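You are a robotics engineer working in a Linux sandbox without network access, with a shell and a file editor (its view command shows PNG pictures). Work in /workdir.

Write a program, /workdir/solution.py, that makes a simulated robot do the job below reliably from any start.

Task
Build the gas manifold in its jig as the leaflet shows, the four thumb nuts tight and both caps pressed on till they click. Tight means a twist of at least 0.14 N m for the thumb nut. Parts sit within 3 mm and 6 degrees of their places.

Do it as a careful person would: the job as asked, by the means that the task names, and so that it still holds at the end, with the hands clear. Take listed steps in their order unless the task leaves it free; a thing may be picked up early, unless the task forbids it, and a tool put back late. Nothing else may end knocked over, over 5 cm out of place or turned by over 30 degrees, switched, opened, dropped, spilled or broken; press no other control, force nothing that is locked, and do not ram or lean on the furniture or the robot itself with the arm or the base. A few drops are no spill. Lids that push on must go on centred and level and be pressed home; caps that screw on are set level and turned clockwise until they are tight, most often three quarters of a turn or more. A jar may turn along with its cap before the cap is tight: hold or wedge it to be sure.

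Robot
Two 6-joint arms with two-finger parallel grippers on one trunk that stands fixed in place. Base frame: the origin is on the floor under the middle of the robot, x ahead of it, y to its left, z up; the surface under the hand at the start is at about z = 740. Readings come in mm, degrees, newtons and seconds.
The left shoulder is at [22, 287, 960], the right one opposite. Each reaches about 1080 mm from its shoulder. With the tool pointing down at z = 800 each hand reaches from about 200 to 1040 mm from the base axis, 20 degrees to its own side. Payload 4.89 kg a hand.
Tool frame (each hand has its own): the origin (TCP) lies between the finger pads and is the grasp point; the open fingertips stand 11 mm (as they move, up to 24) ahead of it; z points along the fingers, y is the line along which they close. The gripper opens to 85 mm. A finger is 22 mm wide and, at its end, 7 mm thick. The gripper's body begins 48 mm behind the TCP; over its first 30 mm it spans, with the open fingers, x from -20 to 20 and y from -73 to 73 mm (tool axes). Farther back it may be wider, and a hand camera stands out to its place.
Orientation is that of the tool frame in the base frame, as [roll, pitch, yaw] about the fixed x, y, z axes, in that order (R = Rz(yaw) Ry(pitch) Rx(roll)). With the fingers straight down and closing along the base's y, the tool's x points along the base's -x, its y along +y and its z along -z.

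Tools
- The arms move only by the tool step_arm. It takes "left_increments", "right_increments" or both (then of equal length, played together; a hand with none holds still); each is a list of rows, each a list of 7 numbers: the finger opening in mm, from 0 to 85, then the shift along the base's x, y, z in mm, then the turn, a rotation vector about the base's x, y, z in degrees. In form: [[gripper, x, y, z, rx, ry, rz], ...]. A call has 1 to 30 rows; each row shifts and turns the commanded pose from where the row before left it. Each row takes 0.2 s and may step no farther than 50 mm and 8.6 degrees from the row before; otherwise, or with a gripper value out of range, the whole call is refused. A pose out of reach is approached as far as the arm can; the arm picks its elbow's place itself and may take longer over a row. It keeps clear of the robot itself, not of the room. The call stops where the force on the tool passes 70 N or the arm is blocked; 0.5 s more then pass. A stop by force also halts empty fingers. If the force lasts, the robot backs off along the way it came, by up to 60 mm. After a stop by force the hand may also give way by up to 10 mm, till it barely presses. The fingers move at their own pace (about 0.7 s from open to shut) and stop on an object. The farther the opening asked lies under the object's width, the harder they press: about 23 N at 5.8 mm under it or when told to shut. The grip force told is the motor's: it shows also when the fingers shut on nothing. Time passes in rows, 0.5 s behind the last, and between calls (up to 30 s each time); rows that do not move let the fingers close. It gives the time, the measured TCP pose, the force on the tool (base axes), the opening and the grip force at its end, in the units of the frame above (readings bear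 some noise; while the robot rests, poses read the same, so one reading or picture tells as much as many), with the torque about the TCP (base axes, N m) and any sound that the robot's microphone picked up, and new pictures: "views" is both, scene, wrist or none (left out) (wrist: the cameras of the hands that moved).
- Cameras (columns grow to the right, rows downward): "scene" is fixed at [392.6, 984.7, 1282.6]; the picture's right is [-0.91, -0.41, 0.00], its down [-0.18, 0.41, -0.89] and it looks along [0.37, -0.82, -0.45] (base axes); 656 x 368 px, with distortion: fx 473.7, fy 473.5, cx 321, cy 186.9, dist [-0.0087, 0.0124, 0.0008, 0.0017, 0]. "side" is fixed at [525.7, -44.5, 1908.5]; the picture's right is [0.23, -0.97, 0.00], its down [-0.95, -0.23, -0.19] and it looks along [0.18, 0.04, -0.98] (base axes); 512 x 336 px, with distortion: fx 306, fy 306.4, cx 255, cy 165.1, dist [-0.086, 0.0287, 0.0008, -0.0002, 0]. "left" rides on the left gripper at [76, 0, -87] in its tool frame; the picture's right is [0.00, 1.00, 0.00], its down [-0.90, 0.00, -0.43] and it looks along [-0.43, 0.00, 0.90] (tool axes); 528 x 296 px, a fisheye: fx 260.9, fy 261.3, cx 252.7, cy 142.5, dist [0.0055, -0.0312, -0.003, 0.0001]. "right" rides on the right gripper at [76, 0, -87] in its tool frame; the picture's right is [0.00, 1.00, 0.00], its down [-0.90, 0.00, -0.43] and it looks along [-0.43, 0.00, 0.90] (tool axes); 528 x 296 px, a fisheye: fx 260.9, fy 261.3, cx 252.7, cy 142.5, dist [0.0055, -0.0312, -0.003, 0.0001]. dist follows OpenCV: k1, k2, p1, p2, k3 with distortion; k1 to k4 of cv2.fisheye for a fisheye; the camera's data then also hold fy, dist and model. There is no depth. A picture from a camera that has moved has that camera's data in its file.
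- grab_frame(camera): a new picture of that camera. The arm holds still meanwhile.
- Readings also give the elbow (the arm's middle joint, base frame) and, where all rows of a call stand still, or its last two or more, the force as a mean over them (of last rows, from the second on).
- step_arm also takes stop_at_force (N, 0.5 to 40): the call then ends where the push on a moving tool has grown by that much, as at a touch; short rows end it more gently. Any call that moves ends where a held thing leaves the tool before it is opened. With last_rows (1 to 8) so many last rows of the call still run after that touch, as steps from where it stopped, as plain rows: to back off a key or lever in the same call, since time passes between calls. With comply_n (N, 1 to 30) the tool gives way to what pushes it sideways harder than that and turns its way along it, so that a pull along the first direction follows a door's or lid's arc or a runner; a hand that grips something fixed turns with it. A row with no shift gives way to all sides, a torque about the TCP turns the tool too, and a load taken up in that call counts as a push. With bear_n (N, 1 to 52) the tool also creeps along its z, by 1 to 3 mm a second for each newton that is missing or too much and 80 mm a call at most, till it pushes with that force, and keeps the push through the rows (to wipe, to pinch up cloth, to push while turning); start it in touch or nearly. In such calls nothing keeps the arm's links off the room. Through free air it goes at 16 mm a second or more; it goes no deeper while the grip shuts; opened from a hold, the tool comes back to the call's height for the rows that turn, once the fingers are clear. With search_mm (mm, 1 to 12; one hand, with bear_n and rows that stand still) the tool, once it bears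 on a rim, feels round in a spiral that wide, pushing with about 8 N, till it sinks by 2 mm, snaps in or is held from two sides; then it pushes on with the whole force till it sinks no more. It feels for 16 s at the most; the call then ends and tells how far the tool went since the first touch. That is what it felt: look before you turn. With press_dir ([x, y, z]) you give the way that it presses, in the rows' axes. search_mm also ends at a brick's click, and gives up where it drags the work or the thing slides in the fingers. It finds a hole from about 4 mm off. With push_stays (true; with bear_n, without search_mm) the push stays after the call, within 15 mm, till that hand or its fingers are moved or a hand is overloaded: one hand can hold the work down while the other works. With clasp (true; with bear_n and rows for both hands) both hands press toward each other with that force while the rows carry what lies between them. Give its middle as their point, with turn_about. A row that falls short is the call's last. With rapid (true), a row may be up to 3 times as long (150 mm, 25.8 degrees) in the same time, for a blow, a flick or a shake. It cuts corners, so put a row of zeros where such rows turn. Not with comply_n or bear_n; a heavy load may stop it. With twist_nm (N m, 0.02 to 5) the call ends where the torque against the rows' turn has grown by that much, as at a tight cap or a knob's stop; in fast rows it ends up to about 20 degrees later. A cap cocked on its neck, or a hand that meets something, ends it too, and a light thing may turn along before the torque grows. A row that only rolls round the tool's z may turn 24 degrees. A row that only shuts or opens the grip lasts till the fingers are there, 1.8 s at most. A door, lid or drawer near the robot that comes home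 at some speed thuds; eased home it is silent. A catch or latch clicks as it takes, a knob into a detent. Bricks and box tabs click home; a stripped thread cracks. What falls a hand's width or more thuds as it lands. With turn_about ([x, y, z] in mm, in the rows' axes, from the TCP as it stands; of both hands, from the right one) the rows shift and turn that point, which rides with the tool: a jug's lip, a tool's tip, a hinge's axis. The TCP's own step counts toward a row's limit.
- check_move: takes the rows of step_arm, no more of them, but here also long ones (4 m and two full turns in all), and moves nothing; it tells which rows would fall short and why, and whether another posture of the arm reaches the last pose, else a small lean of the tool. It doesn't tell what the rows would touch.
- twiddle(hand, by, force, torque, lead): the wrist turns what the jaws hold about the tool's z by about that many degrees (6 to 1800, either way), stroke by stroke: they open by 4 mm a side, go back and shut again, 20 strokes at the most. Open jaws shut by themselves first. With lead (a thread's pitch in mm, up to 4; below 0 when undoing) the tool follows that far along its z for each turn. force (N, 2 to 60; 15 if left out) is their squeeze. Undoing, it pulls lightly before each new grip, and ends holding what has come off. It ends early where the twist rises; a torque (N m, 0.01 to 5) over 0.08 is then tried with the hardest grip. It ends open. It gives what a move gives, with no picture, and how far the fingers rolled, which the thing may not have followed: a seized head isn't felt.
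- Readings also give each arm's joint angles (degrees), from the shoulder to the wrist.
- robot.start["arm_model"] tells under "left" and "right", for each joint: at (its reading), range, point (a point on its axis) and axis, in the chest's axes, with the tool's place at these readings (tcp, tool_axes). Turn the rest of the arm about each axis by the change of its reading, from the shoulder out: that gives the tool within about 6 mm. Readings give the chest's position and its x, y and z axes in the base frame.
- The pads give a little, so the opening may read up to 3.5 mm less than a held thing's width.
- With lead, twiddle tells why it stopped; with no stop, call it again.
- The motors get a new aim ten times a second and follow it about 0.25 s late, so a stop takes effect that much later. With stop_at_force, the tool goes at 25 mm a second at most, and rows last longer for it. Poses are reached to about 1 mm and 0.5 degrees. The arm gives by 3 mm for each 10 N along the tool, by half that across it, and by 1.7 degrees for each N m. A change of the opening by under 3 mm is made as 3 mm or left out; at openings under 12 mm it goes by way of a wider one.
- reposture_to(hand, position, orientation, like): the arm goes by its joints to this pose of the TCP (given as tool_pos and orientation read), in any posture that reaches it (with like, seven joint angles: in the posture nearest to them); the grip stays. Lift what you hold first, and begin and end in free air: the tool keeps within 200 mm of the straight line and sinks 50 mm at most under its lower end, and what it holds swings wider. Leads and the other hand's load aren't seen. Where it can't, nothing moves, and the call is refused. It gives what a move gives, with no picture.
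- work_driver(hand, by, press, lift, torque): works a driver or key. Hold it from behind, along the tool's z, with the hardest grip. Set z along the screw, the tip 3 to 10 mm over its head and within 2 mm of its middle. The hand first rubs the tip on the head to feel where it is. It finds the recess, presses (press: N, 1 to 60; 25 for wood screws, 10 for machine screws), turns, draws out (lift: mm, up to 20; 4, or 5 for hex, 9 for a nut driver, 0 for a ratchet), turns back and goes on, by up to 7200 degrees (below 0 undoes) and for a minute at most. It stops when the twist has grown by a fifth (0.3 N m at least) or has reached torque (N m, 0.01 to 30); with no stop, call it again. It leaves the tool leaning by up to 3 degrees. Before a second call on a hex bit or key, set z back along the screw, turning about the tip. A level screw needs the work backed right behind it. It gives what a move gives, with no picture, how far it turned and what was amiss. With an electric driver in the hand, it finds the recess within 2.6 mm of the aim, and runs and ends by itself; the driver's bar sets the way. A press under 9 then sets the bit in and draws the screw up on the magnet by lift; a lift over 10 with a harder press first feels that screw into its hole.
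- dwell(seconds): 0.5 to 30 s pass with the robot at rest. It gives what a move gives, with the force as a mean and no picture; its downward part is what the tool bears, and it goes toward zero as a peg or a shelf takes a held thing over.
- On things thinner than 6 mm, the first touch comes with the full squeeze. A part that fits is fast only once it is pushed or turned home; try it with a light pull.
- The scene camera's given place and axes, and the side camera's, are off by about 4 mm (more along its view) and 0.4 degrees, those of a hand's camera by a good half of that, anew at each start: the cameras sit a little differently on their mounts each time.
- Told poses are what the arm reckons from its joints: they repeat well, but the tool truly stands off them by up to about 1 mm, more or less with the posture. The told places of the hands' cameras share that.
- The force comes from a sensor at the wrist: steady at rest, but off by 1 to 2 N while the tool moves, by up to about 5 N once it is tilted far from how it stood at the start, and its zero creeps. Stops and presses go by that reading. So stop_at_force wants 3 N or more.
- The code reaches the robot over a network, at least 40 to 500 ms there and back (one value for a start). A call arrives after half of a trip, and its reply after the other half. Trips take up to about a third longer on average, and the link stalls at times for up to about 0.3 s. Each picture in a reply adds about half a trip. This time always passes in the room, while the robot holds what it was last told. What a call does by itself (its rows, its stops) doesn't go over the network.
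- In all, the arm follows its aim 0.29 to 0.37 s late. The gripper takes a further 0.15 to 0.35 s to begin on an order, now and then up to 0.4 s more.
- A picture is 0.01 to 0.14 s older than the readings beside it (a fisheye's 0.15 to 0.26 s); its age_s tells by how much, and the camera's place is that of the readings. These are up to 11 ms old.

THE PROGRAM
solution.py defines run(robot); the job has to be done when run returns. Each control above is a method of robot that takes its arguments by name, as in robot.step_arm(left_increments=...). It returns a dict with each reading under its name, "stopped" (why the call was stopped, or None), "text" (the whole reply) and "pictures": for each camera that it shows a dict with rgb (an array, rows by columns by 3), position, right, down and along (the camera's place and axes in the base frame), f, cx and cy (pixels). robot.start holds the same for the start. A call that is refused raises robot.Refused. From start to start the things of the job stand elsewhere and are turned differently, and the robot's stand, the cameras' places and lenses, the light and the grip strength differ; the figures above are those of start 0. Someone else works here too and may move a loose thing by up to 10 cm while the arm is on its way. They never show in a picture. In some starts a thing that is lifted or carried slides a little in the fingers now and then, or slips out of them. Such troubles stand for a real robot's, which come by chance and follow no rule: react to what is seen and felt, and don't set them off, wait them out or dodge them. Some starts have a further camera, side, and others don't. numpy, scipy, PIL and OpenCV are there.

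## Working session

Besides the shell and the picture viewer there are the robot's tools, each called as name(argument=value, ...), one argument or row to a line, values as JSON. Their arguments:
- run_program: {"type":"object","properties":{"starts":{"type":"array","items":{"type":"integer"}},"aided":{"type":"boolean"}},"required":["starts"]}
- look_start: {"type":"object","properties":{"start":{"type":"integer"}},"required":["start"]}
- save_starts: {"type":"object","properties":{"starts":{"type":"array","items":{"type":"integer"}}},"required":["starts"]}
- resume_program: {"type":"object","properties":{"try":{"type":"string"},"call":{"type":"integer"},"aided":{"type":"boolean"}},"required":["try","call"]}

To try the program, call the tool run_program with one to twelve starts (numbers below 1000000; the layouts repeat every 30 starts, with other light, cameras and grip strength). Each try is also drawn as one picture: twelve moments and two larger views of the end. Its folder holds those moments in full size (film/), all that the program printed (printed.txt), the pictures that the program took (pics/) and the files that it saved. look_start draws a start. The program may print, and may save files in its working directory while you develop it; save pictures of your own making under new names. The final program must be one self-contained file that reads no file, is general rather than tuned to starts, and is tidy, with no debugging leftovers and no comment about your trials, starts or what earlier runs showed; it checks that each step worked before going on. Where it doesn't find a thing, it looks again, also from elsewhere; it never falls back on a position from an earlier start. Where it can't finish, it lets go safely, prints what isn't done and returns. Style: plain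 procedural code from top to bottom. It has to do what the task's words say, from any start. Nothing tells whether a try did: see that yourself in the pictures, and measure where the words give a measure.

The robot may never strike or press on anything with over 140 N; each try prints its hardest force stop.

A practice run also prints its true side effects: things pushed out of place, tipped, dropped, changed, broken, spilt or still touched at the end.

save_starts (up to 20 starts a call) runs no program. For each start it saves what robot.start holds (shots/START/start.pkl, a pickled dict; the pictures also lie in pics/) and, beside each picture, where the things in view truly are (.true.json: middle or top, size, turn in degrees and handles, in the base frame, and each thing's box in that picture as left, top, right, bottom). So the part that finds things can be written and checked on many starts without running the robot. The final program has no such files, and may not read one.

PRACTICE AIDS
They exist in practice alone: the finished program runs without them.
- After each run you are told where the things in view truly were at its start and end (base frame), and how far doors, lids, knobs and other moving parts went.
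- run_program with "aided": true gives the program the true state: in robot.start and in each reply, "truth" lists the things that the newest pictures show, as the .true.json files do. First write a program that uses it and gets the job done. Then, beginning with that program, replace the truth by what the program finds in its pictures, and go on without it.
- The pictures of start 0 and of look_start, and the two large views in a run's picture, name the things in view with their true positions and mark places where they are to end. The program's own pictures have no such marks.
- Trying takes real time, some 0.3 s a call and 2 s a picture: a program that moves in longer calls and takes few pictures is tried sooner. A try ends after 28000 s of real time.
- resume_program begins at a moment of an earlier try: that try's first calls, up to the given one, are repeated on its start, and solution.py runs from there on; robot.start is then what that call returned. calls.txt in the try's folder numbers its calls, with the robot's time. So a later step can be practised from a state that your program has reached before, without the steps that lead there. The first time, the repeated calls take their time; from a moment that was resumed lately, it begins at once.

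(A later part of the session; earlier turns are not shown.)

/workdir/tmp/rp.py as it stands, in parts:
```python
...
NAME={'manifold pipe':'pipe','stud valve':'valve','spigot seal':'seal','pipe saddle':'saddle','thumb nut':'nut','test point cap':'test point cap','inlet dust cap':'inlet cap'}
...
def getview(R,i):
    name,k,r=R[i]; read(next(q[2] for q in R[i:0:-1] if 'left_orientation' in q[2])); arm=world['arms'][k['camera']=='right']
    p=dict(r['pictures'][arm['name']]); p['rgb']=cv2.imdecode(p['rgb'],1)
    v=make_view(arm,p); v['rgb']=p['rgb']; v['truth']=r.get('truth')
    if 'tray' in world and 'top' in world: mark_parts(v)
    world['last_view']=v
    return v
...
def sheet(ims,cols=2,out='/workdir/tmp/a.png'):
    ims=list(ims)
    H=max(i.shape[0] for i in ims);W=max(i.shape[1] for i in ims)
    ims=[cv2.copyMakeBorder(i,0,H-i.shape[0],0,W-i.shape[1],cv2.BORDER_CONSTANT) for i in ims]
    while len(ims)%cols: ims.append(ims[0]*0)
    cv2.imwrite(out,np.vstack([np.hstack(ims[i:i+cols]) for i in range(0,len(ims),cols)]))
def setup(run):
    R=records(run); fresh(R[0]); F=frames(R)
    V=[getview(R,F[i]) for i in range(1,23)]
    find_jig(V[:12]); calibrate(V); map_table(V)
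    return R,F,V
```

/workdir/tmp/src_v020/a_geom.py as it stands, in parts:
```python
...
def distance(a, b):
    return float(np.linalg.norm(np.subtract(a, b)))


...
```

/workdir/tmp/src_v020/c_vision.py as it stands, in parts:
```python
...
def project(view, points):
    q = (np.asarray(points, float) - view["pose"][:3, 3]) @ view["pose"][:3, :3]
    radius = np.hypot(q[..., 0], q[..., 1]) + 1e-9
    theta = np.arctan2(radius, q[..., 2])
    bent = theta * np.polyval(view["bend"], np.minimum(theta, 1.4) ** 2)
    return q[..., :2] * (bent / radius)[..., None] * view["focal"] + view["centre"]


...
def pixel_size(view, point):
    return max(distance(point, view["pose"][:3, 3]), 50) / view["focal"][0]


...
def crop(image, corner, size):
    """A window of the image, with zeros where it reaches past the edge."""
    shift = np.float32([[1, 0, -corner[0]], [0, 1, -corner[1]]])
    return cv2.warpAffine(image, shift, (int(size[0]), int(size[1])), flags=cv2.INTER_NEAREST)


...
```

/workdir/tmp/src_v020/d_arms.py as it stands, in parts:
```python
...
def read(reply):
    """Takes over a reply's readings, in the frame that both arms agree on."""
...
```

```bash
cd /workdir; cat tmp/st_all.txt | cut -c1-200; cat tmp/kt_all.txt | cut -c1-200; cat tmp/rt_*.t.txt
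```

```text
0 19  True missed [] t 15.3 [  35. -336.] 0 [254.  85.] -3 [ 613 1270 -532  734]
1 19  True missed [] t 14.6 [  34. -337.] 0 [231. -31.] -4 [ 667 1243 -583  686]
2 19 pipe0.66 True missed [] t 14.2 [  35. -338.] 0 [265.  63.] -7 [ 616 1228 -634  635]
3 19  True missed [] t 15.9 [  34. -337.] 0 [224. -53.] -3 [ 613 1279 -535  734]
4 19 test0.69<[991. 232. 748.] tilt 0 true manifold pipe [ 60.7 133.3 -24.6] 0> True missed [] t 15.0 [  35. -337.] 0 [263.   8.] 6 [ 616 1228 -535  737]
5 19  True missed [] t 14.7 [  35. -337.] 0 [235.  93.] -3 [ 616 1279 -484  785]
6 19  True missed [] t 15.2 [  35. -337.] 0 [270. -45.] 5 [ 613 1249 -586  686]
7 19  True missed [] t 15.3 [  34. -337.] 0 [193.  97.] 4 [ 616 1246 -586  686]
8 19  True missed [] t 15.1 [  35. -337.] 0 [247.  34.] -3 [ 616 1270 -535  734]
9 19 pipe0.68 True missed [] t 14.3 [  34. -337.] 0 [239. -71.] 2 [ 616 1270 -484  785]
10 19 pipe0.68 True missed [] t 14.5 [  34. -337.] 0 [240.  86.] 1 [ 664 1288 -535  737]
11 19 nut0.67 True missed [] t 27.9 [  35. -338.] 0 [ 222. -148.] 2 [ 616 1267 -637  635]
12 19 pipe0.69 True missed [] t 29.5 [  34. -337.] 0 [258.  21.] 7 [ 616 1258 -532  737]
13 19 nut0.65<[ 752. -361.  743.] tilt 76 true thumb nut [ 2.2 -1.1 -6.2] 77> True missed [] t 16.6 [  37. -336.] 0 [238. -31.] -5 [ 616 1249 -535  737]
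14 19  True missed [] t 15.5 [  35. -337.] 0 [225.  91.] 0 [ 664 1285 -535  734]
15 19 pipe0.69 True missed [] t 15.8 [  35. -337.] 0 [228. -22.] 0 [ 616 1258 -634  635]
16 19 nut0.69 True missed [] t 16.2 [  35. -338.] 0 [252.  39.] 9 [ 616 1264 -532  734]
17 19  True missed [] t 14.5 [  35. -337.] 0 [258. -40.] -9 [ 616 1234 -634  635]
18 19  True missed [] t 14.4 [  35. -338.] 0 [216.  54.] 7 [ 616 1258 -637  635]
19 19  True missed [] t 16.8 [  35. -337.] 0 [251. -49.] 5 [ 616 1228 -532  737]
20 19 pipe0.70 True missed [] t 15.1 [  35. -336.] 0 [264. -48.] -5 [ 616 1279 -484  785]
21 19  True missed [] t 15.1 [  35. -338.] 0 [ 256. -100.] 7 [ 616 1258 -586  686]
22 19  True missed [] t 16.4 [  35. -337.] 0 [239. -15.] -5 [ 616 1246 -583  686]
23 19  True missed [] t 14.9 [  35. -337.] 0 [182.  32.] 3 [ 616 1264 -634  635]
24 19 pipe0.66 nut0.79<[ 783. -110.  751.] tilt 90 true thumb nut [ 1.   0.1 -2. ] 96> True missed [] t 15.9 [  35. -337.] 0 [231.  50.] 7 [ 616 1282 -484  788]
25 19  True missed [] t 15.2 [  34. -337.] 0 [ 224. -113.] 9 [ 616 1276 -583  686]
26 19  True missed [] t 15.4 [  35. -337.] 0 [208.  74.] 2 [ 664 1246 -586  686]
27 19  True missed [] t 16.0 [  34. -337.] 0 [218.  67.] -11 [ 616 1243 -532  737]
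28 19 pipe0.69 True missed [] t 15.2 [  35. -337.] 0 [214. -30.] -4 [ 616 1279 -436  836]
29 19  True missed [] t 15.2 [  35. -338.] 0 [187. -49.] -1 [ 613 1279 -538  737]
58 19 pipe0.68 True missed [] t 14.9 [  35. -338.] 0 [215. -30.] -4 [ 613 1285 -436  849]
0 [804. 112.]
     direct nut [ 965. -262.  749.] 6.6 r t31 y-65 -> [824.  -0. 785.] r t50 y15
  {'inspect': 19, 'grasp': 19} sim 833 cpu 13 spare 12.6 roll 165
1 [855.  62.]
     direct seal [ 863. -294.  764.] 5.3 r t32 y-0 -> [855. 174. 778.] r t32 y-0
     relay nut [ 988. -310.  749.] 8.9 r t27 y-37 -> [729.  24. 745.] r t27 y60
     relay nut [1027.  -88.  749.] 12.0 r t47 y58 -> [729. -96. 745.] r t47 y60
  {'inspect': 21, 'grasp': 21} sim 927 cpu 22 spare 2.7 roll 157
2 [806.  12.]
     direct saddle [1039. -257.  752.] 5.4 r t30 y-28 -> [ 805. -100.  778.] r t30 y-0
  {'inspect': 19, 'grasp': 19} sim 830 cpu 14 spare 19.4 roll 153
3 [805. 112.]
  {'inspect': 19, 'grasp': 19} sim 835 cpu 13 spare 12.6 roll 155
4 [805. 112.]
     direct saddle [991. -75. 751.] 6.0 r t22 y-2 -> [805.  -0. 778.] r t22 y90
     relay nut [ 937. -377.  749.] 8.8 r t27 y33 -> [685. -96. 745.] r t27 y60
  {'inspect': 20, 'grasp': 20} sim 861 cpu 21 spare 5.5 roll 160
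5 [805. 162.]
     relay nut [904. 114. 749.] 9.1 l t17 y-29 -> [685.  16. 745.] l t17 y-60
     relay nut [1018. -104.  749.] 9.8 r t27 y43 -> [685. -16. 745.] r t27 y60
  {'inspect': 21, 'grasp': 21} sim 881 cpu 26 spare 2.0 roll 163
6 [805.  62.]
     direct nut [929. -77. 749.] 5.5 l t28 y-164 -> [825.  24. 785.] l t50 y-15
     direct nut [925.   9. 749.] 6.2 r t31 y-73 -> [825. -51. 785.] r t50 y15
  {'inspect': 19, 'grasp': 19} sim 815 cpu 13 spare 4.0 roll 156
7 [805.  62.]
     direct nut [1027. -230.  749.] 7.0 r t31 y-90 -> [825.  25. 785.] r t50 y15
     direct nut [ 868. -345.  757.] 7.1 r t16 y3 -> [825. -50. 785.] r t62 y15
  {'inspect': 19, 'grasp': 19} sim 797 cpu 13 spare 4.2 roll 109
8 [805. 112.]
     relay nut [1008. -160.  749.] 8.8 r t27 y27 -> [685. -96. 745.] r t27 y60
  {'inspect': 20, 'grasp': 20} sim 854 cpu 20 spare 15.0 roll 160
9 [805. 162.]
     direct nut [980. -18. 749.] 4.5 l t50 y102 -> [824.  50. 785.] l t28 y-15
  {'inspect': 19, 'grasp': 19} sim 815 cpu 14 spare 10.7 roll 117
10 [855. 112.]
     direct pipe [1004.  125.  773.] 5.0 l t26 y-88 -> [855. 112. 773.] l t26 y-92
     direct nut [ 755. -124.  749.] 6.3 r t16 y19 -> [875.  74. 785.] r t62 y30
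     relay nut [1057. -131.  749.] 14.8 r t46 y21 -> [722. -71. 745.] r t12 y60
  {'inspect': 20, 'grasp': 20} sim 863 cpu 17 spare 4.0 roll 134
11 [805.  12.]
     relay nut [ 943. -231.  749.] 9.1 r t17 y-40 -> [685. -96. 745.] r t17 y60
     relay nut [ 811. -229.  758.] 11.8 r t35 y-45 -> [914. -19. 755.] r t47 y90
     relay nut [ 894. -229.  758.] 13.0 r t35 y15 -> [914. -99. 755.] r t47 y-90
  {'inspect': 22, 'grasp': 22} sim 935 cpu 28 spare 5.9 roll 123
12 [805. 113.]
     relay nut [979.  54. 749.] 12.0 r t34 y34 -> [685.  64. 745.] r t34 y60
     relay nut [1006. -112.  749.] 12.3 r t47 y-33 -> [685. -96. 745.] r t47 y60
  {'inspect': 21, 'grasp': 21} sim 871 cpu 29 spare 9.7 roll 160
13 [805. 112.]
     direct nut [ 752. -361.  743.] 4.6 r t34 y-35 -> [824.  75. 785.] r t42 y-75
     relay nut [ 909. -203.  758.] 12.3 r t35 y-0 -> [914. -59. 755.] r t47 y-90
  {'inspect': 20, 'grasp': 20} sim 856 cpu 18 spare 4.1 roll 160
14 [855. 112.]
     relay valve [1023.  387.  760.] 6.1 l t30 y-63 -> [760. -76. 740.] l t30 y-90
     direct pipe [981.  99. 773.] 4.3 l t16 y-91 -> [855. 112. 773.] l t16 y-91
     relay nut [1033.  -93.  749.] 14.6 r t46 y57 -> [722. -71. 745.] r t12 y60
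  {'inspect': 21, 'grasp': 21} sim 894 cpu 19 spare 4.3 roll 165
15 [805.  12.]
     relay nut [ 851. -222.  749.] 13.9 r t19 y94 -> [685. -96. 745.] r t12 y-30
     relay nut [1047. -367.  749.] 13.5 r t23 y-73 -> [685. -96. 745.] r t17 y60
  {'inspect': 21, 'grasp': 21} sim 887 cpu 26 spare 4.0 roll 158
16 [805. 112.]
     direct nut [ 918. -161.  749.] 8.7 r t31 y79 -> [825.  75. 785.] r t50 y30
     relay nut [ 810. -130.  749.] 12.9 l t12 y-84 -> [685. -96. 745.] l t12 y-30
  {'inspect': 20, 'grasp': 20} sim 843 cpu 25 spare 4.1 roll 109
17 [805.  12.]
     direct pipe [964. -61. 773.] 4.2 r t16 y92 -> [805.  12. 773.] r t16 y91
     direct saddle [1024. -311.  751.] 6.4 r t22 y12 -> [ 804. -101.  778.] r t22 y90
     relay nut [ 881. -191.  749.] 12.9 r t12 y0 -> [685. -96. 745.] r t12 y-30
     relay nut [1013. -402.  749.] 8.8 r t27 y-8 -> [685. -96. 745.] r t27 y60
  {'inspect': 21, 'grasp': 21} sim 877 cpu 24 spare 4.1 roll 153
18 [805.  12.]
  {'inspect': 19, 'grasp': 19} sim 834 cpu 13 spare 21.1 roll 153
19 [805. 113.]
     direct pipe [967.  10. 773.] 5.7 l t26 y95 -> [805. 113. 773.] l t26 y-92
  {'inspect': 19, 'grasp': 19} sim 830 cpu 15 spare 5.5 roll 160
20 [805. 162.]
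     relay nut [ 918. -191.  749.] 8.9 r t27 y-41 -> [685. -16. 745.] r t27 y60
     relay nut [893. -26. 758.] 11.9 l t35 y-75 -> [914.  19. 755.] l t47 y90
     relay nut [ 975. -140.  749.] 8.9 r t27 y39 -> [685. -16. 745.] r t27 y60
  {'inspect': 22, 'grasp': 22} sim 904 cpu 31 spare 4.2 roll 163
21 [805.  62.]
  {'inspect': 19, 'grasp': 19} sim 847 cpu 15 spare 4.3 roll 135
22 [805.  63.]
     relay valve [991. 148. 760.] 6.6 l t24 y-75 -> [694. 164. 740.] l t24 y-70
     relay nut [ 951. -198.  749.] 8.9 r t27 y44 -> [678. -89. 745.] r t27 y30
  {'inspect': 21, 'grasp': 21} sim 880 cpu 20 spare 4.3 roll 158
23 [805.  12.]
     relay nut [ 941. -256.  749.] 8.8 r t27 y25 -> [685. -96. 745.] r t27 y60
  {'inspect': 20, 'grasp': 20} sim 840 cpu 20 spare 6.8 roll 158
24 [805. 163.]
     relay nut [1061.  -87.  749.] 8.9 r t36 y15 -> [732. -89. 745.] r t36 y10
  {'inspect': 20, 'grasp': 20} sim 855 cpu 21 spare 12.1 roll 163
25 [806.  63.]
     relay nut [895. -56. 749.] 8.8 l t27 y-16 -> [685. -64. 745.] l t27 y-60
  {'inspect': 20, 'grasp': 20} sim 867 cpu 24 spare 3.0 roll 106
26 [855.  62.]
     relay valve [969. 491. 760.] 3.5 l t10 y-26 -> [738. 124. 740.] l t10 y-90
     direct seal [ 864. -295.  764.] 5.3 r t32 y0 -> [855. 175. 778.] r t32 y-0
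     relay pipe [995. -35. 773.] 14.0 r t23 y89 -> [738. 258. 740.] r t23 y92
     direct nut [ 915. -317.  757.] 4.7 r t36 y-53 -> [874. -50. 785.] r t42 y-75
  {'inspect': 21, 'grasp': 21} sim 899 cpu 12 spare 4.0 roll 91
27 [805. 113.]
     direct saddle [ 953. -176.  751.] 4.2 r t8 y10 -> [805.  75. 778.] r t8 y90
     relay saddle [1055. -105.  751.] 14.9 r t56 y-122 -> [696. -37. 744.] r t31 y60
     relay nut [ 912. -203.  758.] 12.3 r t35 y-0 -> [914. -59. 755.] r t47 y-90
  {'inspect': 21, 'grasp': 21} sim 903 cpu 19 spare 2.5 roll 160
28 [804. 212.]
     relay valve [777. 639. 760.] 3.5 l t0 y39 -> [694. 156. 740.] l t0 y90
     relay valve [1072.  459.  760.] 5.0 l t30 y7 -> [694.   4. 740.] l t30 y-90
     direct saddle [ 762. -310.  752.] 6.3 r t30 y65 -> [805. 250. 778.] r t30 y-0
     direct saddle [1038. -122.  751.] 6.2 r t30 y43 -> [804. 100. 778.] r t30 y-0
  {'inspect': 21, 'grasp': 21} sim 912 cpu 14 spare 7.5 roll 150
29 [805. 112.]
     direct nut [ 949. -139.  749.] 6.4 r t31 y-64 -> [824.  75. 785.] r t50 y30
     relay nut [1023. -272.  749.] 8.0 r t27 y39 -> [685. -96. 745.] r t27 y60
  {'inspect': 20, 'grasp': 20} sim 853 cpu 18 spare 4.1 roll 160
test point cap t {0: '6/6', 1: '6/6', 2: '6/6'}
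0 rest 1 [944. 237.] [139. 125.] x [-0.2  0. ] z [ 1. -0.] LOOP rR1(12,12) rR1(12,12) rR1(12,12) rR1(12,12) rR1(12,12) rR1(12,12) rR1(12,12) cpu 5
12 rest 2 [950. 112.] [145.  -1.] x [ 0.2 -0. ] z [ 1.  -0.2] LOOP rR1(24,24) rR1(12,12) rR1(12,12) rR1(12,12) rR1(12,12) rR1(12,12) rR1(12,12) cpu 4
12 rest 2 [973. 166.] [167.  53.] x [0.2 0.1] z [0.9 0.4] LOOP rR1(24,24) rR1(12,12) rR1(12,12) rR1(12,12) rR1(12,12) rR1(12,12) rR1(12,12) cpu 5
pipe t {0: '6/6', 1: '5/6', 2: '4/6'}
5 rest 2 [ 966. -283.] [ 161. -445.] x [-0.7 -0.3] z [0.6 0.3] LOOP rR1(12,12) rR1(12,12) rR1(12,12) rR1(12,12) rR1(12,12) rR1(12,12) rR1(12,12) cpu 50
5 rest 3 [ 940. -282.] [ 134. -444.] x [-0.9  0.4] z [0. 0.] LOOP R1(0,44) rR1(24,24) rR1(24,24) rR1(24,24) rR1(24,24) rR1(24,24) rR1(24,24) cpu 61
12 rest 3 [ 670. -294.] [-135. -407.] x [0.5 0.9] z [ 0. -0.] ok R1(35,9) rR1(12,12) R0(36,60) D(0,0) cpu 13
saddle t {0: '6/6', 1: '6/6', 2: '5/6', 3: '5/6'}
```

```bash
cd /workdir; grep -n "" runs/023_start135/log.txt | awk -F'[][ ]' '{ if ($2+0 > 1850 && $2+0 < 2320) print }' | cut -c1-220
```

```text
196:[1857 c747 p102]   found test point cap [743. 344. 748.] tilt 0 s0.87 shown 1.00
197:[1857 c747 p102] plan direct 0.0 test point cap [743. 344. 748.] tilt 0 s0.87 | l [743. 344. 770.] tilt 0 cam 0.0 yaw -0 -> l [804. 158. 835.] tilt 0 cam -0.0 yaw -15
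198:[1867 c753 p102]   descend left 0.5 lateral [ 0.6 -0.2]
199:[1868 c754 p102]   grasp opening 15.0
200:[1874 c758 p103]   hover jig [-0.4 -0.1  0.7] test point cap [804. 159. 832.] tilt 0 s0.87 true-est [ 0.9 -0.7  0.2] tilt 0
201:[1879 c761 p103]   descend left 0.6 lateral [-0.5  0.3]
202:[1880 c762 p103]     step_arm  {'heard': 'snap'}
203:[1895 c773 p104]   descend left -0.9 lateral [0.2 0.8]
204:[1896 c774 p104] ## test point cap at 146 mm: done
205:[1896 c774 p104] plan direct 1.9 inlet cap [757. 471. 749.] tilt 0 s0.91 true-est [ 2.1 -0.2 -0.2] tilt 0 | l [752. 470. 770.] tilt 16 cam 0.3 yaw 15 -> l [ 799. -182.  857.] tilt 16 cam 0.3 yaw -30
206:[1902 c779 p106]   found inlet cap [758. 471. 749.] tilt 0 s0.93 true-est [1.3 0.2 0.1] tilt 0 shown 1.00
207:[1902 c779 p106] plan direct 1.0 inlet cap [758. 471. 749.] tilt 0 s0.93 true-est [1.3 0.2 0.1] tilt 0 | l [753. 469. 770.] tilt 16 cam 0.3 yaw 15 -> l [ 799. -182.  857.] tilt 16 cam 0.3 yaw -30
208:[1914 c787 p106]   descend left 0.5 lateral [ 0.5 -0.2]
209:[1915 c788 p106]   grasp opening 26.9
210:[1918 c790 p106]     step_arm stopped in row 6 (left hand): the held thing left the tool; the commanded p {}
211:[1918 c790 p106] ## the inlet cap slipped out of the fingers
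212:[1920 c791 p106] search inlet cap 0 [767.5 328.5 764.2]
213:[1932 c797 p109]   found inlet cap [813. 420. 749.] tilt 0 s0.86 true-est [ 0.7 -0.2 -0.2] tilt 180 shown 1.00
214:[1932 c797 p109] plan direct 1.9 inlet cap [813. 420. 749.] tilt 0 s0.86 true-est [ 0.7 -0.2 -0.2] tilt 180 | l [808. 419. 770.] tilt 16 cam 0.3 yaw 15 -> l [ 799. -182.  857.] tilt 16 cam 0.3 yaw -30
215:[1940 c801 p111]   found inlet cap [814. 420. 749.] tilt 0 s0.92 true-est [-0.  -0.1 -0.1] tilt 180 shown 1.00
216:[1940 c801 p111] plan direct 1.0 inlet cap [814. 420. 749.] tilt 0 s0.92 true-est [-0.  -0.1 -0.1] tilt 180 | l [809. 419. 770.] tilt 16 cam 0.3 yaw 15 -> l [ 799. -182.  857.] tilt 16 cam 0.3 yaw -30
217:[1952 c809 p111]   descend left -0.0 lateral [-0.1 -0.1]
218:[1953 c810 p111]   grasp opening 26.5
219:[1961 c814 p112]   hover jig [-0.2  1.   0.1] inlet cap [ 804. -184.  858.] tilt 0 s0.92 true-est [-0.1 -1.  -0.5] tilt 180
220:[1965 c817 p112]   descend left 13.4 lateral [ 0.2 -0.3]
221:[1982 c818 p112]     step_arm  {'the left tool went since the first touch': [-3.3, -0.8, -0.1]}
222:[1986 c822 p113]   hover jig [-0.1  0.2  0. ] inlet cap [ 804. -184.  856.] tilt 0 s0.92 true-est [-0.8 -0.9 -0.2] tilt 180
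223:[1994 c829 p113]   descend left 13.3 lateral [ 0.4 -0.2]
224:[2012 c830 p113]     step_arm  {'the left tool went since the first touch': [4.9, -2.3, -0.1]}
225:[2013 c831 p113] ## the inlet cap didn't go into its seat
226:[2023 c837 p113]   descend left 0.1 lateral [-0.2  0.4]
227:[2028 c840 p113] plan direct 1.0 inlet cap [694. -80. 749.] tilt 0 s0.92 | l [689. -77. 770.] tilt 16 cam 0.3 yaw -30 -> l [ 799. -182.  857.] tilt 16 cam 0.3 yaw -30
228:[2031 c844 p115]   found inlet cap [693. -80. 749.] tilt 0 s0.92 true-est [-0.3 -0.1 -0.1] tilt 180 shown 1.00
229:[2031 c844 p115] plan direct 1.0 inlet cap [693. -80. 749.] tilt 0 s0.92 true-est [-0.3 -0.1 -0.1] tilt 180 | l [689. -77. 770.] tilt 16 cam 0.3 yaw -30 -> l [ 799. -182.  857.] tilt 16 cam 0.3 yaw -30
230:[2040 c848 p115]   descend left 0.4 lateral [ 0.5 -0. ]
231:[2041 c849 p115]   grasp opening 26.5
232:[2047 c853 p116]   hover jig [-0.2  0.3 -0.1] inlet cap [ 804. -184.  858.] tilt 0 s0.92 true-est [-0.9 -0.5  0.3] tilt 180
233:[2055 c860 p116]   descend left 13.5 lateral [1.1 0.2]
234:[2072 c861 p116]     step_arm  {'the left tool went since the first touch': [-3.6, -0.5, -0.1]}
235:[2076 c865 p117]   hover jig [-0.1  0.1  0.1] inlet cap [ 804. -184.  858.] tilt 0 s0.92 true-est [-1.  -0.4  0.5] tilt 179
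236:[2085 c872 p117]   descend left 13.2 lateral [ 0.3 -0.3]
237:[2102 c873 p117]     step_arm  {'the left tool went since the first touch': [5.0, -2.6, -0.1]}
238:[2103 c874 p117] ## the inlet cap didn't go into its seat
239:[2114 c880 p117]   descend left -0.1 lateral [-0.2 -0.4]
240:[2118 c883 p117] plan direct 1.0 inlet cap [694. -80. 749.] tilt 0 s0.92 | l [689. -77. 770.] tilt 16 cam 0.3 yaw -30 -> l [ 799. -182.  857.] tilt 16 cam 0.3 yaw -30
241:[2122 c887 p119]   found inlet cap [694. -80. 749.] tilt 0 s0.91 true-est [ 0.4 -0.9 -0.2] tilt 180 shown 1.00
242:[2122 c887 p119] plan direct 1.0 inlet cap [694. -80. 749.] tilt 0 s0.91 true-est [ 0.4 -0.9 -0.2] tilt 180 | l [689. -77. 770.] tilt 16 cam 0.3 yaw -30 -> l [ 799. -182.  857.] tilt 16 cam 0.3 yaw -30
243:[2137 c895 p119]   descend left 0.1 lateral [-0.7 -0.5]
244:[2138 c896 p119]   grasp opening 26.5
245:[2144 c900 p120]   hover jig [-0.2  0.   0. ] inlet cap [ 804. -184.  858.] tilt 0 s0.91 true-est [-0.1 -0.5 -0.5] tilt 179
246:[2149 c904 p120]   descend left 13.7 lateral [ 0.2 -0.3]
247:[2166 c905 p120]     step_arm  {'the left tool went since the first touch': [-3.1, -1.2, -0.4]}
248:[2170 c909 p121]   hover jig [-0.4  0.1  0. ] inlet cap [ 804. -184.  857.] tilt 0 s0.91 true-est [-0.4 -0.7 -0.2] tilt 179
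249:[2179 c916 p121]   descend left 13.6 lateral [-0.5 -0. ]
250:[2196 c917 p121]     step_arm  {'the left tool went since the first touch': [4.6, -2.1, -0.1]}
251:[2197 c918 p121] ## the inlet cap didn't go into its seat
252:[2207 c924 p121]   descend left 0.1 lateral [-0.3 -0.4]
253:[2212 c927 p121] plan direct 1.0 inlet cap [694. -80. 749.] tilt 0 s0.91 | l [689. -77. 770.] tilt 16 cam 0.3 yaw -30 -> l [ 799. -182.  857.] tilt 16 cam 0.3 yaw -30
254:[2216 c931 p123]   found inlet cap [693. -80. 749.] tilt 0 s0.91 true-est [-0.2 -0.9 -0.1] tilt 180 shown 1.00
255:[2216 c931 p123] plan direct 1.0 inlet cap [693. -80. 749.] tilt 0 s0.91 true-est [-0.2 -0.9 -0.1] tilt 180 | l [688. -77. 770.] tilt 16 cam 0.3 yaw -30 -> l [ 799. -182.  857.] tilt 16 cam 0.3 yaw -30
256:[2229 c939 p123]   descend left -0.2 lateral [-0.6  0.3]
257:[2230 c940 p123]   grasp opening 25.8
258:[2236 c944 p124]   hover jig [-0.4  0.3  0. ] inlet cap [ 804. -185.  858.] tilt 0 s0.91 true-est [ 0.1 -1.4  0.3] tilt 179
259:[2244 c950 p124]   descend left 13.4 lateral [-0.2 -0.4]
260:[2261 c951 p124]     step_arm  {'the left tool went since the first touch': [-3.4, -1.2, -0.1]}
261:[2265 c955 p125]   hover jig [0.1 0.3 0.1] inlet cap [ 804. -185.  857.] tilt 0 s0.91 true-est [-0.  -1.1 -0.1] tilt 179
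262:[2273 c962 p125]   descend left 13.6 lateral [-0.3  0.2]
263:[2290 c963 p125]     step_arm  {'the left tool went since the first touch': [5.1, -2.3, -0.1]}
264:[2292 c964 p125] ## the inlet cap didn't go into its seat
265:[2306 c974 p125]   descend left 0.2 lateral [ 0.1 -0.7]
266:[2311 c977 p125] plan direct 1.0 inlet cap [694. -80. 749.] tilt 0 s0.91 | l [689. -77. 770.] tilt 16 cam 0.3 yaw -30 -> l [ 799. -182.  857.] tilt 16 cam 0.3 yaw -30
267:[2314 c981 p127]   found inlet cap [694. -81. 749.] tilt 0 s0.92 true-est [-0.2 -0.7 -0.2] tilt 180 shown 1.00
268:[2314 c981 p127] plan direct 1.0 inlet cap [694. -81. 749.] tilt 0 s0.92 true-est [-0.2 -0.7 -0.2] tilt 180 | l [690. -79. 770.] tilt 16 cam 0.3 yaw -30 -> l [ 799. -182.  857.] tilt 16 cam 0.3 yaw -30
```

```bash
cd /workdir/tmp; cat rp.py q1.py q4.py; cat lg.py; cd ..; python tmp/lg.py runs/023_start35 | head -60 | cut -c1-200
```

```text
"""offline helpers on rec.pkl"""
import pickle,sys,os,time
src=''.join(open('/workdir/src/'+f).read() for f in sorted(os.listdir('/workdir/src')) if f[0] in 'abcdef' and f.endswith('.py'))
exec(src)
np.set_printoptions(precision=2,suppress=True,linewidth=200)
NAME={'manifold pipe':'pipe','stud valve':'valve','spigot seal':'seal','pipe saddle':'saddle','thumb nut':'nut','test point cap':'test point cap','inlet dust cap':'inlet cap'}
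def records(run):
    f=open(f'/workdir/runs/{run}/rec.pkl','rb'); out=[pickle.load(f)]
    while True:
        try: out.append(pickle.load(f))
        except Exception: break
    return out
def fresh(start):
    world.clear()
    world.update(robot=None, things=[], seats=make_seats(), missed=[], lost=None, clicked=False, last_view=None, surveys=0,
                 chest=np.array(start["chest position"], float), fixed=np.full(MAP_SIZE, TABLE, np.float32),
                 arms=[{"name": name, "side": side, "offset": np.zeros(3), "bias": np.zeros(3), "mount": np.eye(4), "table": None,
                        "grip": 85, "load": None} for name, side in (("left", 1), ("right", -1))])
    read(start)
def frames(R): return [None]+[i for i in range(1,len(R)) if R[i][0]=='grab_frame']
def getview(R,i):
    name,k,r=R[i]; read(next(q[2] for q in R[i:0:-1] if 'left_orientation' in q[2])); arm=world['arms'][k['camera']=='right']
    p=dict(r['pictures'][arm['name']]); p['rgb']=cv2.imdecode(p['rgb'],1)
    v=make_view(arm,p); v['rgb']=p['rgb']; v['truth']=r.get('truth')
    if 'tray' in world and 'top' in world: mark_parts(v)
    world['last_view']=v
    return v
def overlay(v,items=(),s=2):
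    im=cv2.resize(v['rgb'][:,:,::-1].copy(),None,fx=s,fy=s,interpolation=cv2.INTER_CUBIC)
    for body,where,col in items:
        pts,_=visible_edges(body,apply(inverse(where),v['pose'][:3,3]),False)
        for q in project(v,apply(where,pts)):
            if abs(q).max()<2000: cv2.circle(im,tuple(np.round(((q+.5)*s-.5)*8).astype(int)),5,col,-1,cv2.LINE_AA,3)
    return im
def sheet(ims,cols=2,out='/workdir/tmp/a.png'):
    ims=list(ims)
    H=max(i.shape[0] for i in ims);W=max(i.shape[1] for i in ims)
    ims=[cv2.copyMakeBorder(i,0,H-i.shape[0],0,W-i.shape[1],cv2.BORDER_CONSTANT) for i in ims]
    while len(ims)%cols: ims.append(ims[0]*0)
    cv2.imwrite(out,np.vstack([np.hstack(ims[i:i+cols]) for i in range(0,len(ims),cols)]))
def setup(run):
    R=records(run); fresh(R[0]); F=frames(R)
    V=[getview(R,F[i]) for i in range(1,23)]
    find_jig(V[:12]); calibrate(V); map_table(V)
    return R,F,V
exec(open('rp.py').read())
run=sys.argv[1]
R=records(run); fresh(R[0]); F=frames(R)
idx=list(map(int,sys.argv[2:]))
sheet([cv2.imdecode(R[F[i]][2]['pictures'][R[F[i]][1]['camera']]['rgb'],1)[:,:,::-1] for i in idx],3)
exec(open('rp.py').read())
run=sys.argv[1]
R,F,V=setup(run)
ims=[]
for i in map(int,sys.argv[2:]):
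    v=getview(R,F[i]); m=np.dstack([v['brass'],v['brass'],np.maximum(v['brass'],v['red'])])*255; m[v['seeds']['brass']]=(0,200,255); m[~v['free']]=m[~v['free']]*0.3+(80,0,0)
    ims+=[overlay(v,[(TRAY,world['tray'],(0,0,255))] if 'tray' in world else [],1),m.astype(np.uint8)]
sheet(ims,4)
print(world.get('tray'),world['jig'],[a['table'] for a in world['arms']])
import sys,re
for d in sys.argv[1:]:
    print('=====',d); L=open(f'/workdir/runs/{d}/log.txt').read().split('\n'); seg=[]
    for l in L:
        seg.append(l)
        if l.endswith('done') or 'built' in l or 'Not done' in l:
            odd=any(('##' in s and not s.endswith('done') and 'built' not in s) or 'search' in s or 'Traceback' in s for s in seg) or sum(' plan ' in s for s in seg)>4
            if odd:
                for s in seg:
                    if 'twiddle' in s or (' found ' in s and sum(s[:14]==u[:14] for u in seg)>5): continue
                    print(re.sub(r' +',' ',s)[:170])
            else:
                print(l[:60],'| left',[re.search(r'left (\S+)',s)[1] for s in seg if 'descend left' in s],'| hover',[re.sub(' +',' ',s.split('true-est')[-1])[:28] for s in seg if 'hover' in s and 'true-est' in s],[re.search(r"rolled': (\S+)\.",s)[1] for s in seg if 'twiddle' in s],'PRESS'*any('first touch' in s for s in seg),'relay'*any('relay' in s for s in seg))
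            seg=[]
===== runs/023_start35Traceback (most recent call last):
  File "/workdir/tmp/lg.py", line 3, in <module>
    print('=====',d); L=open(f'/workdir/runs/{d}/log.txt').read().split('\n'); seg=[]
                        ~~~~^^^^^^^^^^^^^^^^^^^^^^^^^^^^^^
FileNotFoundError: [Errno 2] No such file or directory: '/workdir/runs/runs/023_start35/log.txt'
```

```bash
cd /workdir; for s in 35 38 104 135; do echo == $s; grep -E "twiddle|nut at" runs/023_start$s/log.txt | cut -c1-150; done
```

```text
== 35
[1026 c556 p100]     twiddle  {'fingers rolled': 720.0}
[1080 c558 p100]     twiddle  {'fingers rolled': 720.0}
[1136 c563 p100]     twiddle  {'fingers rolled': 720.0}
[1155 c568 p100]     twiddle the twist at the wrist rose to the torque asked for {'fingers rolled': 9.0}
[1171 c571 p100]     twiddle the twist at the wrist rose to the torque asked for {'fingers rolled': 1.0}
[1183 c580 p101] ## nut at 112 mm: done
[1293 c618 p105]     twiddle  {'fingers rolled': 720.0}
[1350 c623 p105]     twiddle  {'fingers rolled': 720.0}
[1404 c626 p105]     twiddle  {'fingers rolled': 720.0}
[1422 c631 p105]     twiddle the twist at the wrist rose to the torque asked for {'fingers rolled': 8.0}
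[1437 c633 p105]     twiddle the twist at the wrist rose to the torque asked for {'fingers rolled': 1.0}
[1454 c646 p106] ## nut at 38 mm: done
[1612 c707 p112]     twiddle  {'fingers rolled': 720.0}
[1668 c712 p112]     twiddle  {'fingers rolled': 720.0}
[1725 c717 p112]     twiddle  {'fingers rolled': 720.0}
[1742 c720 p112]     twiddle the twist at the wrist rose to the torque asked for {'fingers rolled': 8.0}
[1760 c725 p112]     twiddle the twist at the wrist rose to the torque asked for {'fingers rolled': 1.0}
[1777 c739 p113] ## nut at -38 mm: done
[1922 c791 p119]     twiddle  {'fingers rolled': 720.0}
[1974 c792 p119]     twiddle  {'fingers rolled': 720.0}
[2031 c797 p119]     twiddle  {'fingers rolled': 720.0}
[2049 c802 p119]     twiddle the twist at the wrist rose to the torque asked for {'fingers rolled': 26.0}
[2064 c804 p119]     twiddle the twist at the wrist rose to the torque asked for {'fingers rolled': 8.0}
[2079 c816 p120] ## nut at -112 mm: done
== 38
[800 c478 p82]     twiddle  {'fingers rolled': 720.0}
[853 c480 p82]     twiddle  {'fingers rolled': 720.0}
[908 c485 p82]     twiddle  {'fingers rolled': 720.0}
[925 c490 p82]     twiddle the twist at the wrist rose to the torque asked for {'fingers rolled': 9.0}
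[940 c492 p82]     twiddle the twist at the wrist rose to the torque asked for {'fingers rolled': 1.0}
[956 c506 p83] ## nut at 112 mm: done
[1076 c548 p87]     twiddle  {'fingers rolled': 720.0}
[1130 c553 p87]     twiddle  {'fingers rolled': 720.0}
[1186 c558 p87]     twiddle  {'fingers rolled': 720.0}
[1204 c563 p87]     twiddle the twist at the wrist rose to the torque asked for {'fingers rolled': 9.0}
[1218 c565 p87]     twiddle the twist at the wrist rose to the torque asked for {'fingers rolled': 1.0}
[1234 c578 p88] ## nut at 38 mm: done
[1350 c618 p92]     twiddle  {'fingers rolled': 720.0}
[1402 c620 p92]     twiddle  {'fingers rolled': 720.0}
[1456 c623 p92]     twiddle  {'fingers rolled': 720.0}
[1473 c627 p92]     twiddle the twist at the wrist rose to the torque asked for {'fingers rolled': 9.0}
[1491 c632 p92]     twiddle the twist at the wrist rose to the torque asked for {'fingers rolled': 1.0}
[1506 c645 p93] ## nut at -38 mm: done
[1644 c698 p99]     twiddle  {'fingers rolled': 720.0}
[1699 c703 p99]     twiddle  {'fingers rolled': 720.0}
[1754 c708 p99]     twiddle  {'fingers rolled': 720.0}
[1769 c710 p99]     twiddle the twist at the wrist rose to the torque asked for {'fingers rolled': 9.0}
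[1787 c715 p99]     twiddle the twist at the wrist rose to the torque asked for {'fingers rolled': 1.0}
[1805 c731 p100] ## nut at -112 mm: done
== 104
[851 c489 p87]     twiddle  {'fingers rolled': 720.0}
[906 c494 p87]     twiddle  {'fingers rolled': 720.0}
[961 c499 p87]     twiddle  {'fingers rolled': 720.0}
[976 c501 p87]     twiddle the twist at the wrist rose to the torque asked for {'fingers rolled': 9.0}
[991 c504 p87]     twiddle the twist at the wrist rose to the torque asked for {'fingers rolled': 1.0}
[1010 c520 p88] ## nut at 112 mm: done
[1120 c555 p92]     twiddle  {'fingers rolled': 720.0}
[1176 c560 p92]     twiddle  {'fingers rolled': 720.0}
[1227 c562 p92]     twiddle  {'fingers rolled': 720.0}
[1245 c567 p92]     twiddle the twist at the wrist rose to the torque asked for {'fingers rolled': 9.0}
[1259 c569 p92]     twiddle the twist at the wrist rose to the torque asked for {'fingers rolled': 1.0}
[1273 c580 p93] ## nut at 38 mm: done
[1384 c615 p97]     twiddle  {'fingers rolled': 720.0}
[1436 c617 p97]     twiddle  {'fingers rolled': 720.0}
[1488 c619 p97]     twiddle  {'fingers rolled': 720.0}
[1506 c624 p97]     twiddle the twist at the wrist rose to the torque asked for {'fingers rolled': 27.0}
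[1524 c629 p97]     twiddle the twist at the wrist rose to the torque asked for {'fingers rolled': 1.0}
[1538 c641 p98] ## nut at -38 mm: done
[1686 c701 p104]     twiddle  {'fingers rolled': 720.0}
[1738 c703 p104]     twiddle  {'fingers rolled': 720.0}
[1790 c705 p104]     twiddle  {'fingers rolled': 720.0}
[1807 c709 p104]     twiddle the twist at the wrist rose to the torque asked for {'fingers rolled': 26.0}
[1821 c711 p104]     twiddle the twist at the wrist rose to the torque asked for {'fingers rolled': 1.0}
[1832 c720 p105] ## nut at -112 mm: done
== 135
[815 c480 p80]     twiddle  {'fingers rolled': 720.0}
[866 c485 p80]     twiddle  {'fingers rolled': 720.0}
[917 c489 p80]     twiddle  {'fingers rolled': 720.0}
[939 c494 p80]     twiddle the twist at the wrist rose to the torque asked for {'fingers rolled': 8.0}
[956 c498 p80]     twiddle the twist at the wrist rose to the torque asked for {'fingers rolled': 0.0}
[968 c507 p81] ## nut at 112 mm: done
[1085 c547 p85]     twiddle  {'fingers rolled': 720.0}
[1140 c551 p85]     twiddle  {'fingers rolled': 720.0}
[1196 c556 p85]     twiddle  {'fingers rolled': 720.0}
[1211 c559 p85]     twiddle the twist at the wrist rose to the torque asked for {'fingers rolled': 9.0}
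[1226 c561 p85]     twiddle the twist at the wrist rose to the torque asked for {'fingers rolled': 0.0}
[1242 c575 p86] ## nut at 38 mm: done
[1398 c636 p92]     twiddle  {'fingers rolled': 720.0}
[1450 c638 p92]     twiddle  {'fingers rolled': 720.0}
[1505 c643 p92]     twiddle  {'fingers rolled': 720.0}
[1523 c648 p92]     twiddle the twist at the wrist rose to the torque asked for {'fingers rolled': 9.0}
[1541 c653 p92]     twiddle the twist at the wrist rose to the torque asked for {'fingers rolled': 0.0}
[1554 c664 p93] ## nut at -38 mm: done
[1692 c717 p99]     twiddle  {'fingers rolled': 720.0}
[1746 c719 p99]     twiddle  {'fingers rolled': 720.0}
[1801 c724 p99]     twiddle  {'fingers rolled': 720.0}
[1816 c726 p99]     twiddle the twist at the wrist rose to the torque asked for {'fingers rolled': 9.0}
[1830 c728 p99]     twiddle the twist at the wrist rose to the torque asked for {'fingers rolled': 8.0}
[1846 c741 p100] ## nut at -112 mm: done
```

```bash
cd /workdir; python tmp/lg.py 023_start35 | cut -c1-200 | head -70; cd tmp; cat > q8.py <<'E'
exec(open('rp.py').read())
# zoomed crops: run idx... round a thing kind
run=sys.argv[1]; kind=sys.argv[2]
R,F,V=setup(run); ims=[]
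for i in map(int,sys.argv[3:]):
    v=getview(R,F[i])
    T=[t for t in v['truth'] if NAME.get(t['name'])==kind]
    if not T: continue
    t=min(T,key=lambda t:distance(t['centre'],v['tool'][:3,3]))
    p=project(v,np.array(t['centre'],float)); h=int(28/pixel_size(v,t['centre']))
    im=cv2.resize(crop(v['rgb'][:,:,::-1].copy(),np.round(p-h),(2*h,2*h)),(300,300),interpolation=cv2.INTER_CUBIC)
    cv2.putText(im,f"{i} t{t['tilt']}",(5,15),0,.5,(0,0,255)); ims.append(im)
sheet(ims,5)
E
python q8.py 023_start135 "inlet cap" 105 106 107 108 109 110 111 114 115 118
```

```text
===== 023_start35
[157 c74 p26] ## valve at 112 mm: done | left ['0.3', '-0.4'] | hover [' [-0.7 -0.4 0.1] tilt 0'] []  
[195 c97 p30] ## valve at 38 mm: done | left ['-0.2', '-0.9'] | hover [' [-0.5 -0.5 0.4] tilt 0'] []  
[236 c122 p34] ## valve at -38 mm: done | left ['0.7', '-1.1'] | hover [' [-0.4 0.7 0.9] tilt 0'] []  
[280 c151 p38] ## valve at -112 mm: done | left ['0.1', '-1.2'] | hover [' [0.6 0.2 0.2] tilt 0'] []  
[326 c179 p42] ## seal at 112 mm: done | left ['0.2', '2.8'] | hover [' [-1.1 -0.1 2.2] tilt 4'] []  
[372 c207 p48] ## seal at 38 mm: done | left ['-0.2', '2.8'] | hover [' [-0.7 -0.1 1.3] tilt 2'] []  
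[372 c207 p48] plan direct 3.4 seal [ 813. -233. 764.] tilt 0 s0.70 true-est [ 0.8 -1.7 0.1] tilt 0 | r [ 810. -233. 785.] tilt 8 cam 0.1 yaw 0 -> r [802. 124. 801.] tilt
[381 c212 p50] found seal [ 817. -234. 758.] tilt 5 s0.85 true-est [-3.2 -0.8 5.9] tilt 0 shown 1.00
[381 c212 p50] plan direct 2.7 seal [ 817. -234. 758.] tilt 5 s0.85 true-est [-3.2 -0.8 5.9] tilt 0 | r [ 816. -234. 779.] tilt 3 cam 0.1 yaw 4 -> r [802. 124. 801.] tilt
[394 c220 p50] descend left -0.9 lateral [-0.4 0.4]
[395 c221 p50] grasp opening 14.0
[402 c225 p51] hover jig [ 0.1 1.1 -0.6] seal [805. 125. 803.] tilt 0 s0.85 true-est [-3.3 -0.9 7.3] tilt 5
[409 c229 p51] descend left 3.3 lateral [ 0.2 -0.2]
[414 c233 p52] seated False seal [805. 125. 780.] tilt 0 s0.85 true-est [-12.8 -3. 4. ] tilt 139
[414 c233 p52] ## the seal doesn't sit right
[416 c234 p52] search seal 0 [804.8 125. 778. ]
[433 c241 p55] found seal [791. 123. 780.] tilt 0 s0.81 true-est [ 1. -1.1 4. ] tilt 139 shown 1.00
[433 c241 p55] found valve [1131. 23. 752.] tilt 90 s0.76 shown 0.57
[433 c241 p55] plan direct 5.6 seal [791. 123. 780.] tilt 0 s0.81 true-est [ 1. -1.1 4. ] tilt 139 | l [791. 123. 803.] tilt 0 cam 0.0 yaw -0 -> l [805. 125. 803.] tilt 0
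[440 c245 p57] found seal [794. 122. 780.] tilt 44 s0.78 true-est [-2. 0.4 4.2] tilt 139 shown 1.00
[440 c245 p57] plan direct 4.2 seal [ 814. -195. 762.] tilt 5 s0.70 true-est [ 0.2 -0.5 1.6] tilt 0 | r [ 815. -196. 784.] tilt 11 cam 0.2 yaw -37 -> r [805. 125. 802.] t
[449 c250 p59] found seal [ 815. -195. 761.] tilt 10 s0.82 true-est [-1.4 0.5 3.3] tilt 0 shown 1.00
[449 c250 p59] plan direct 3.4 seal [ 815. -195. 761.] tilt 10 s0.82 true-est [-1.4 0.5 3.3] tilt 0 | r [ 819. -197. 782.] tilt 7 cam 0.1 yaw -33 -> r [805. 125. 802.] ti
[463 c258 p59] descend left 0.4 lateral [ 0.5 -0.4]
[464 c259 p59] grasp opening 13.3
[471 c263 p60] hover jig [ 0.1 0.8 -0.6] seal [804. 124. 800.] tilt 0 s0.82 true-est [-3.3 -0.4 4.8] tilt 9
[478 c268 p60] descend left 4.4 lateral [0.5 0.3]
[495 c269 p60] step_arm {'the right tool went since the first touch': [1.5, -2.5, -2.6]}
[501 c273 p61] seated True seal [805. 125. 780.] tilt 0 s0.82 true-est [-0.8 -1. 0. ] tilt 0
[501 c273 p61] ## seal at -38 mm: done
[501 c273 p61] plan: none for seal ['seal [794. 122. 780.] tilt 44 s0.78 true-est [-3. -0.6 4.2] tilt 135']
[501 c273 p61] search seal 0 None
[518 c280 p64] found seal [793. 121. 785.] tilt 2 s0.80 true-est [-1.9 0.5 -1. ] tilt 135 shown 0.79
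[518 c280 p64] plan direct 3.7 seal [793. 121. 785.] tilt 2 s0.80 true-est [-1.9 0.5 -1. ] tilt 135 | l [787. 122. 806.] tilt 2 cam -0.0 yaw -3 -> l [799. 50. 801.] tilt 
[526 c284 p66] found seal [793. 121. 785.] tilt 90 s0.79 true-est [-1.5 0.3 -0.9] tilt 135 shown 0.66
[526 c284 p66] plan relay 25.7 seal [793. 121. 785.] tilt 90 s0.79 true-est [-1.5 0.3 -0.9] tilt 135 | l [783. 121. 806.] tilt 24 cam 0.4 yaw 0 -> l [707. 82. 768.] tilt 
[536 c288 p68] found seal [793. 121. 784.] tilt 45 s0.65 true-est [-2. -0. 0.5] tilt 135 shown 0.51
[536 c288 p68] plan relay 32.3 seal [793. 121. 784.] tilt 45 s0.65 true-est [-2. -0. 0.5] tilt 135 | l [782. 119. 804.] tilt 47 cam 0.7 yaw -12 -> l [723. 80. 769.] tilt 
[542 c292 p70] found seal [792. 122. 785.] tilt 41 s0.64 true-est [-0.5 -0.6 -1.1] tilt 135 shown 0.47
[542 c292 p70] plan relay 12.4 seal [792. 122. 785.] tilt 41 s0.64 true-est [-0.5 -0.6 -1.1] tilt 135 | l [789. 122. 807.] tilt 9 cam -0.2 yaw -17 -> l [687. 120. 766.] t
[559 c301 p70] descend left 0.5 lateral [ 0.2 -0.4]
[561 c302 p70] grasp opening 12.9
[570 c308 p70] descend left 1.2 lateral [0.2 0.1]
[573 c310 p70] plan direct 3.2 seal [694. 120. 742.] tilt 0 s0.64 | l [694. 120. 765.] tilt 0 cam -0.0 yaw -0 -> l [805. 50. 803.] tilt 0 cam -0.0 yaw -15
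[577 c314 p72] found seal [693. 121. 742.] tilt 0 s0.90 true-est [-0.7 -0.5 0. ] tilt 180 shown 1.00
[577 c314 p72] plan direct 3.1 seal [693. 121. 742.] tilt 0 s0.90 true-est [-0.7 -0.5 0. ] tilt 180 | l [693. 121. 765.] tilt 0 cam -0.0 yaw -0 -> l [805. 50. 803.] tilt 
[590 c322 p72] descend left 0.7 lateral [-0.3 -0.9]
[591 c323 p72] grasp opening 12.9
[596 c327 p73] hover jig [-0.7 0.4 0.9] seal [805. 50. 800.] tilt 0 s0.90 true-est [0.4 0.2 1.9] tilt 178
[602 c331 p73] descend left 5.1 lateral [ 0.2 -0.3]
[620 c332 p73] step_arm {'the left tool went since the first touch': [-0.7, -2.2, 0.4]}
[626 c336 p74] seated True seal [805. 50. 780.] tilt 0 s0.90 true-est [-0.8 -1. 0. ] tilt 180
[626 c336 p74] ## seal at -112 mm: done
[702 c383 p80] ## pipe at 0 mm: done | left ['0.6', '5.4', '1.0', '0.5'] | hover [' [0. 1.7 0.6] tilt 1'] [] PRESS 
[751 c416 p84] ## saddle at 112 mm: done | left ['-0.3', '7.2', '0.5'] | hover [' [-1.1 0.1 0.6] tilt 0'] []  
[798 c449 p88] ## saddle at 38 mm: done | left ['-0.5', '7.4', '0.2'] | hover [' [-0.4 0.3 -0.5] tilt 0'] []  
[856 c481 p92] ## saddle at -38 mm: done | left ['0.2', '5.5', '0.4'] | hover [' [-0.7 0.1 0.8] tilt 0'] []  
[911 c517 p96] ## saddle at -112 mm: done | left ['0.3', '5.1', '-0.5'] | hover [' [-0.2 -0.4 0.2] tilt 0'] []  
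[1183 c580 p101] ## nut at 112 mm: done | left ['0.4', '-0.1', '-0.3', '-4.1'] | hover [' [0.9 0.5 1.5] tilt 1'] ['720', '720', '720', '9', '1']  
[1454 c646 p106] ## nut at 38 mm: done | left ['0.6', '-0.4', '0.1', '-4.1'] | hover [' [-1. -0.2 -0.1] tilt 0'] ['720', '720', '720', '8', '1']  
[1777 c739 p113] ## nut at -38 mm: done | left ['0.3', '0.0', '0.6', '-0.3', '-0.2', '-3.5'] | hover [' [ 0.4 -0.3 1.2] tilt 1'] ['720', '720', '720', '8', '1']  relay
[2079 c816 p120] ## nut at -112 mm: done | left ['-0.0', '-0.6', '0.1', '-0.5', '-0.1', '-3.9'] | hover [' [-1.1 0.2 0.3] tilt 0'] ['720', '720', '720', '26', '8']  relay
[2131 c851 p124] ## test point cap at 146 mm: done | left ['0.9', '1.3', '0.9'] | hover [' [ 0. -0.1 0.7] tilt 0'] []  
[2178 c882 p128] ## inlet cap at -197 mm: done | left ['0.9', '0.1', '0.2'] | hover [' [-0.2 0.6 0.4] tilt 0'] []  
[2184 c884 p128] ## The manifold is built. | left [] | hover [] []  
```

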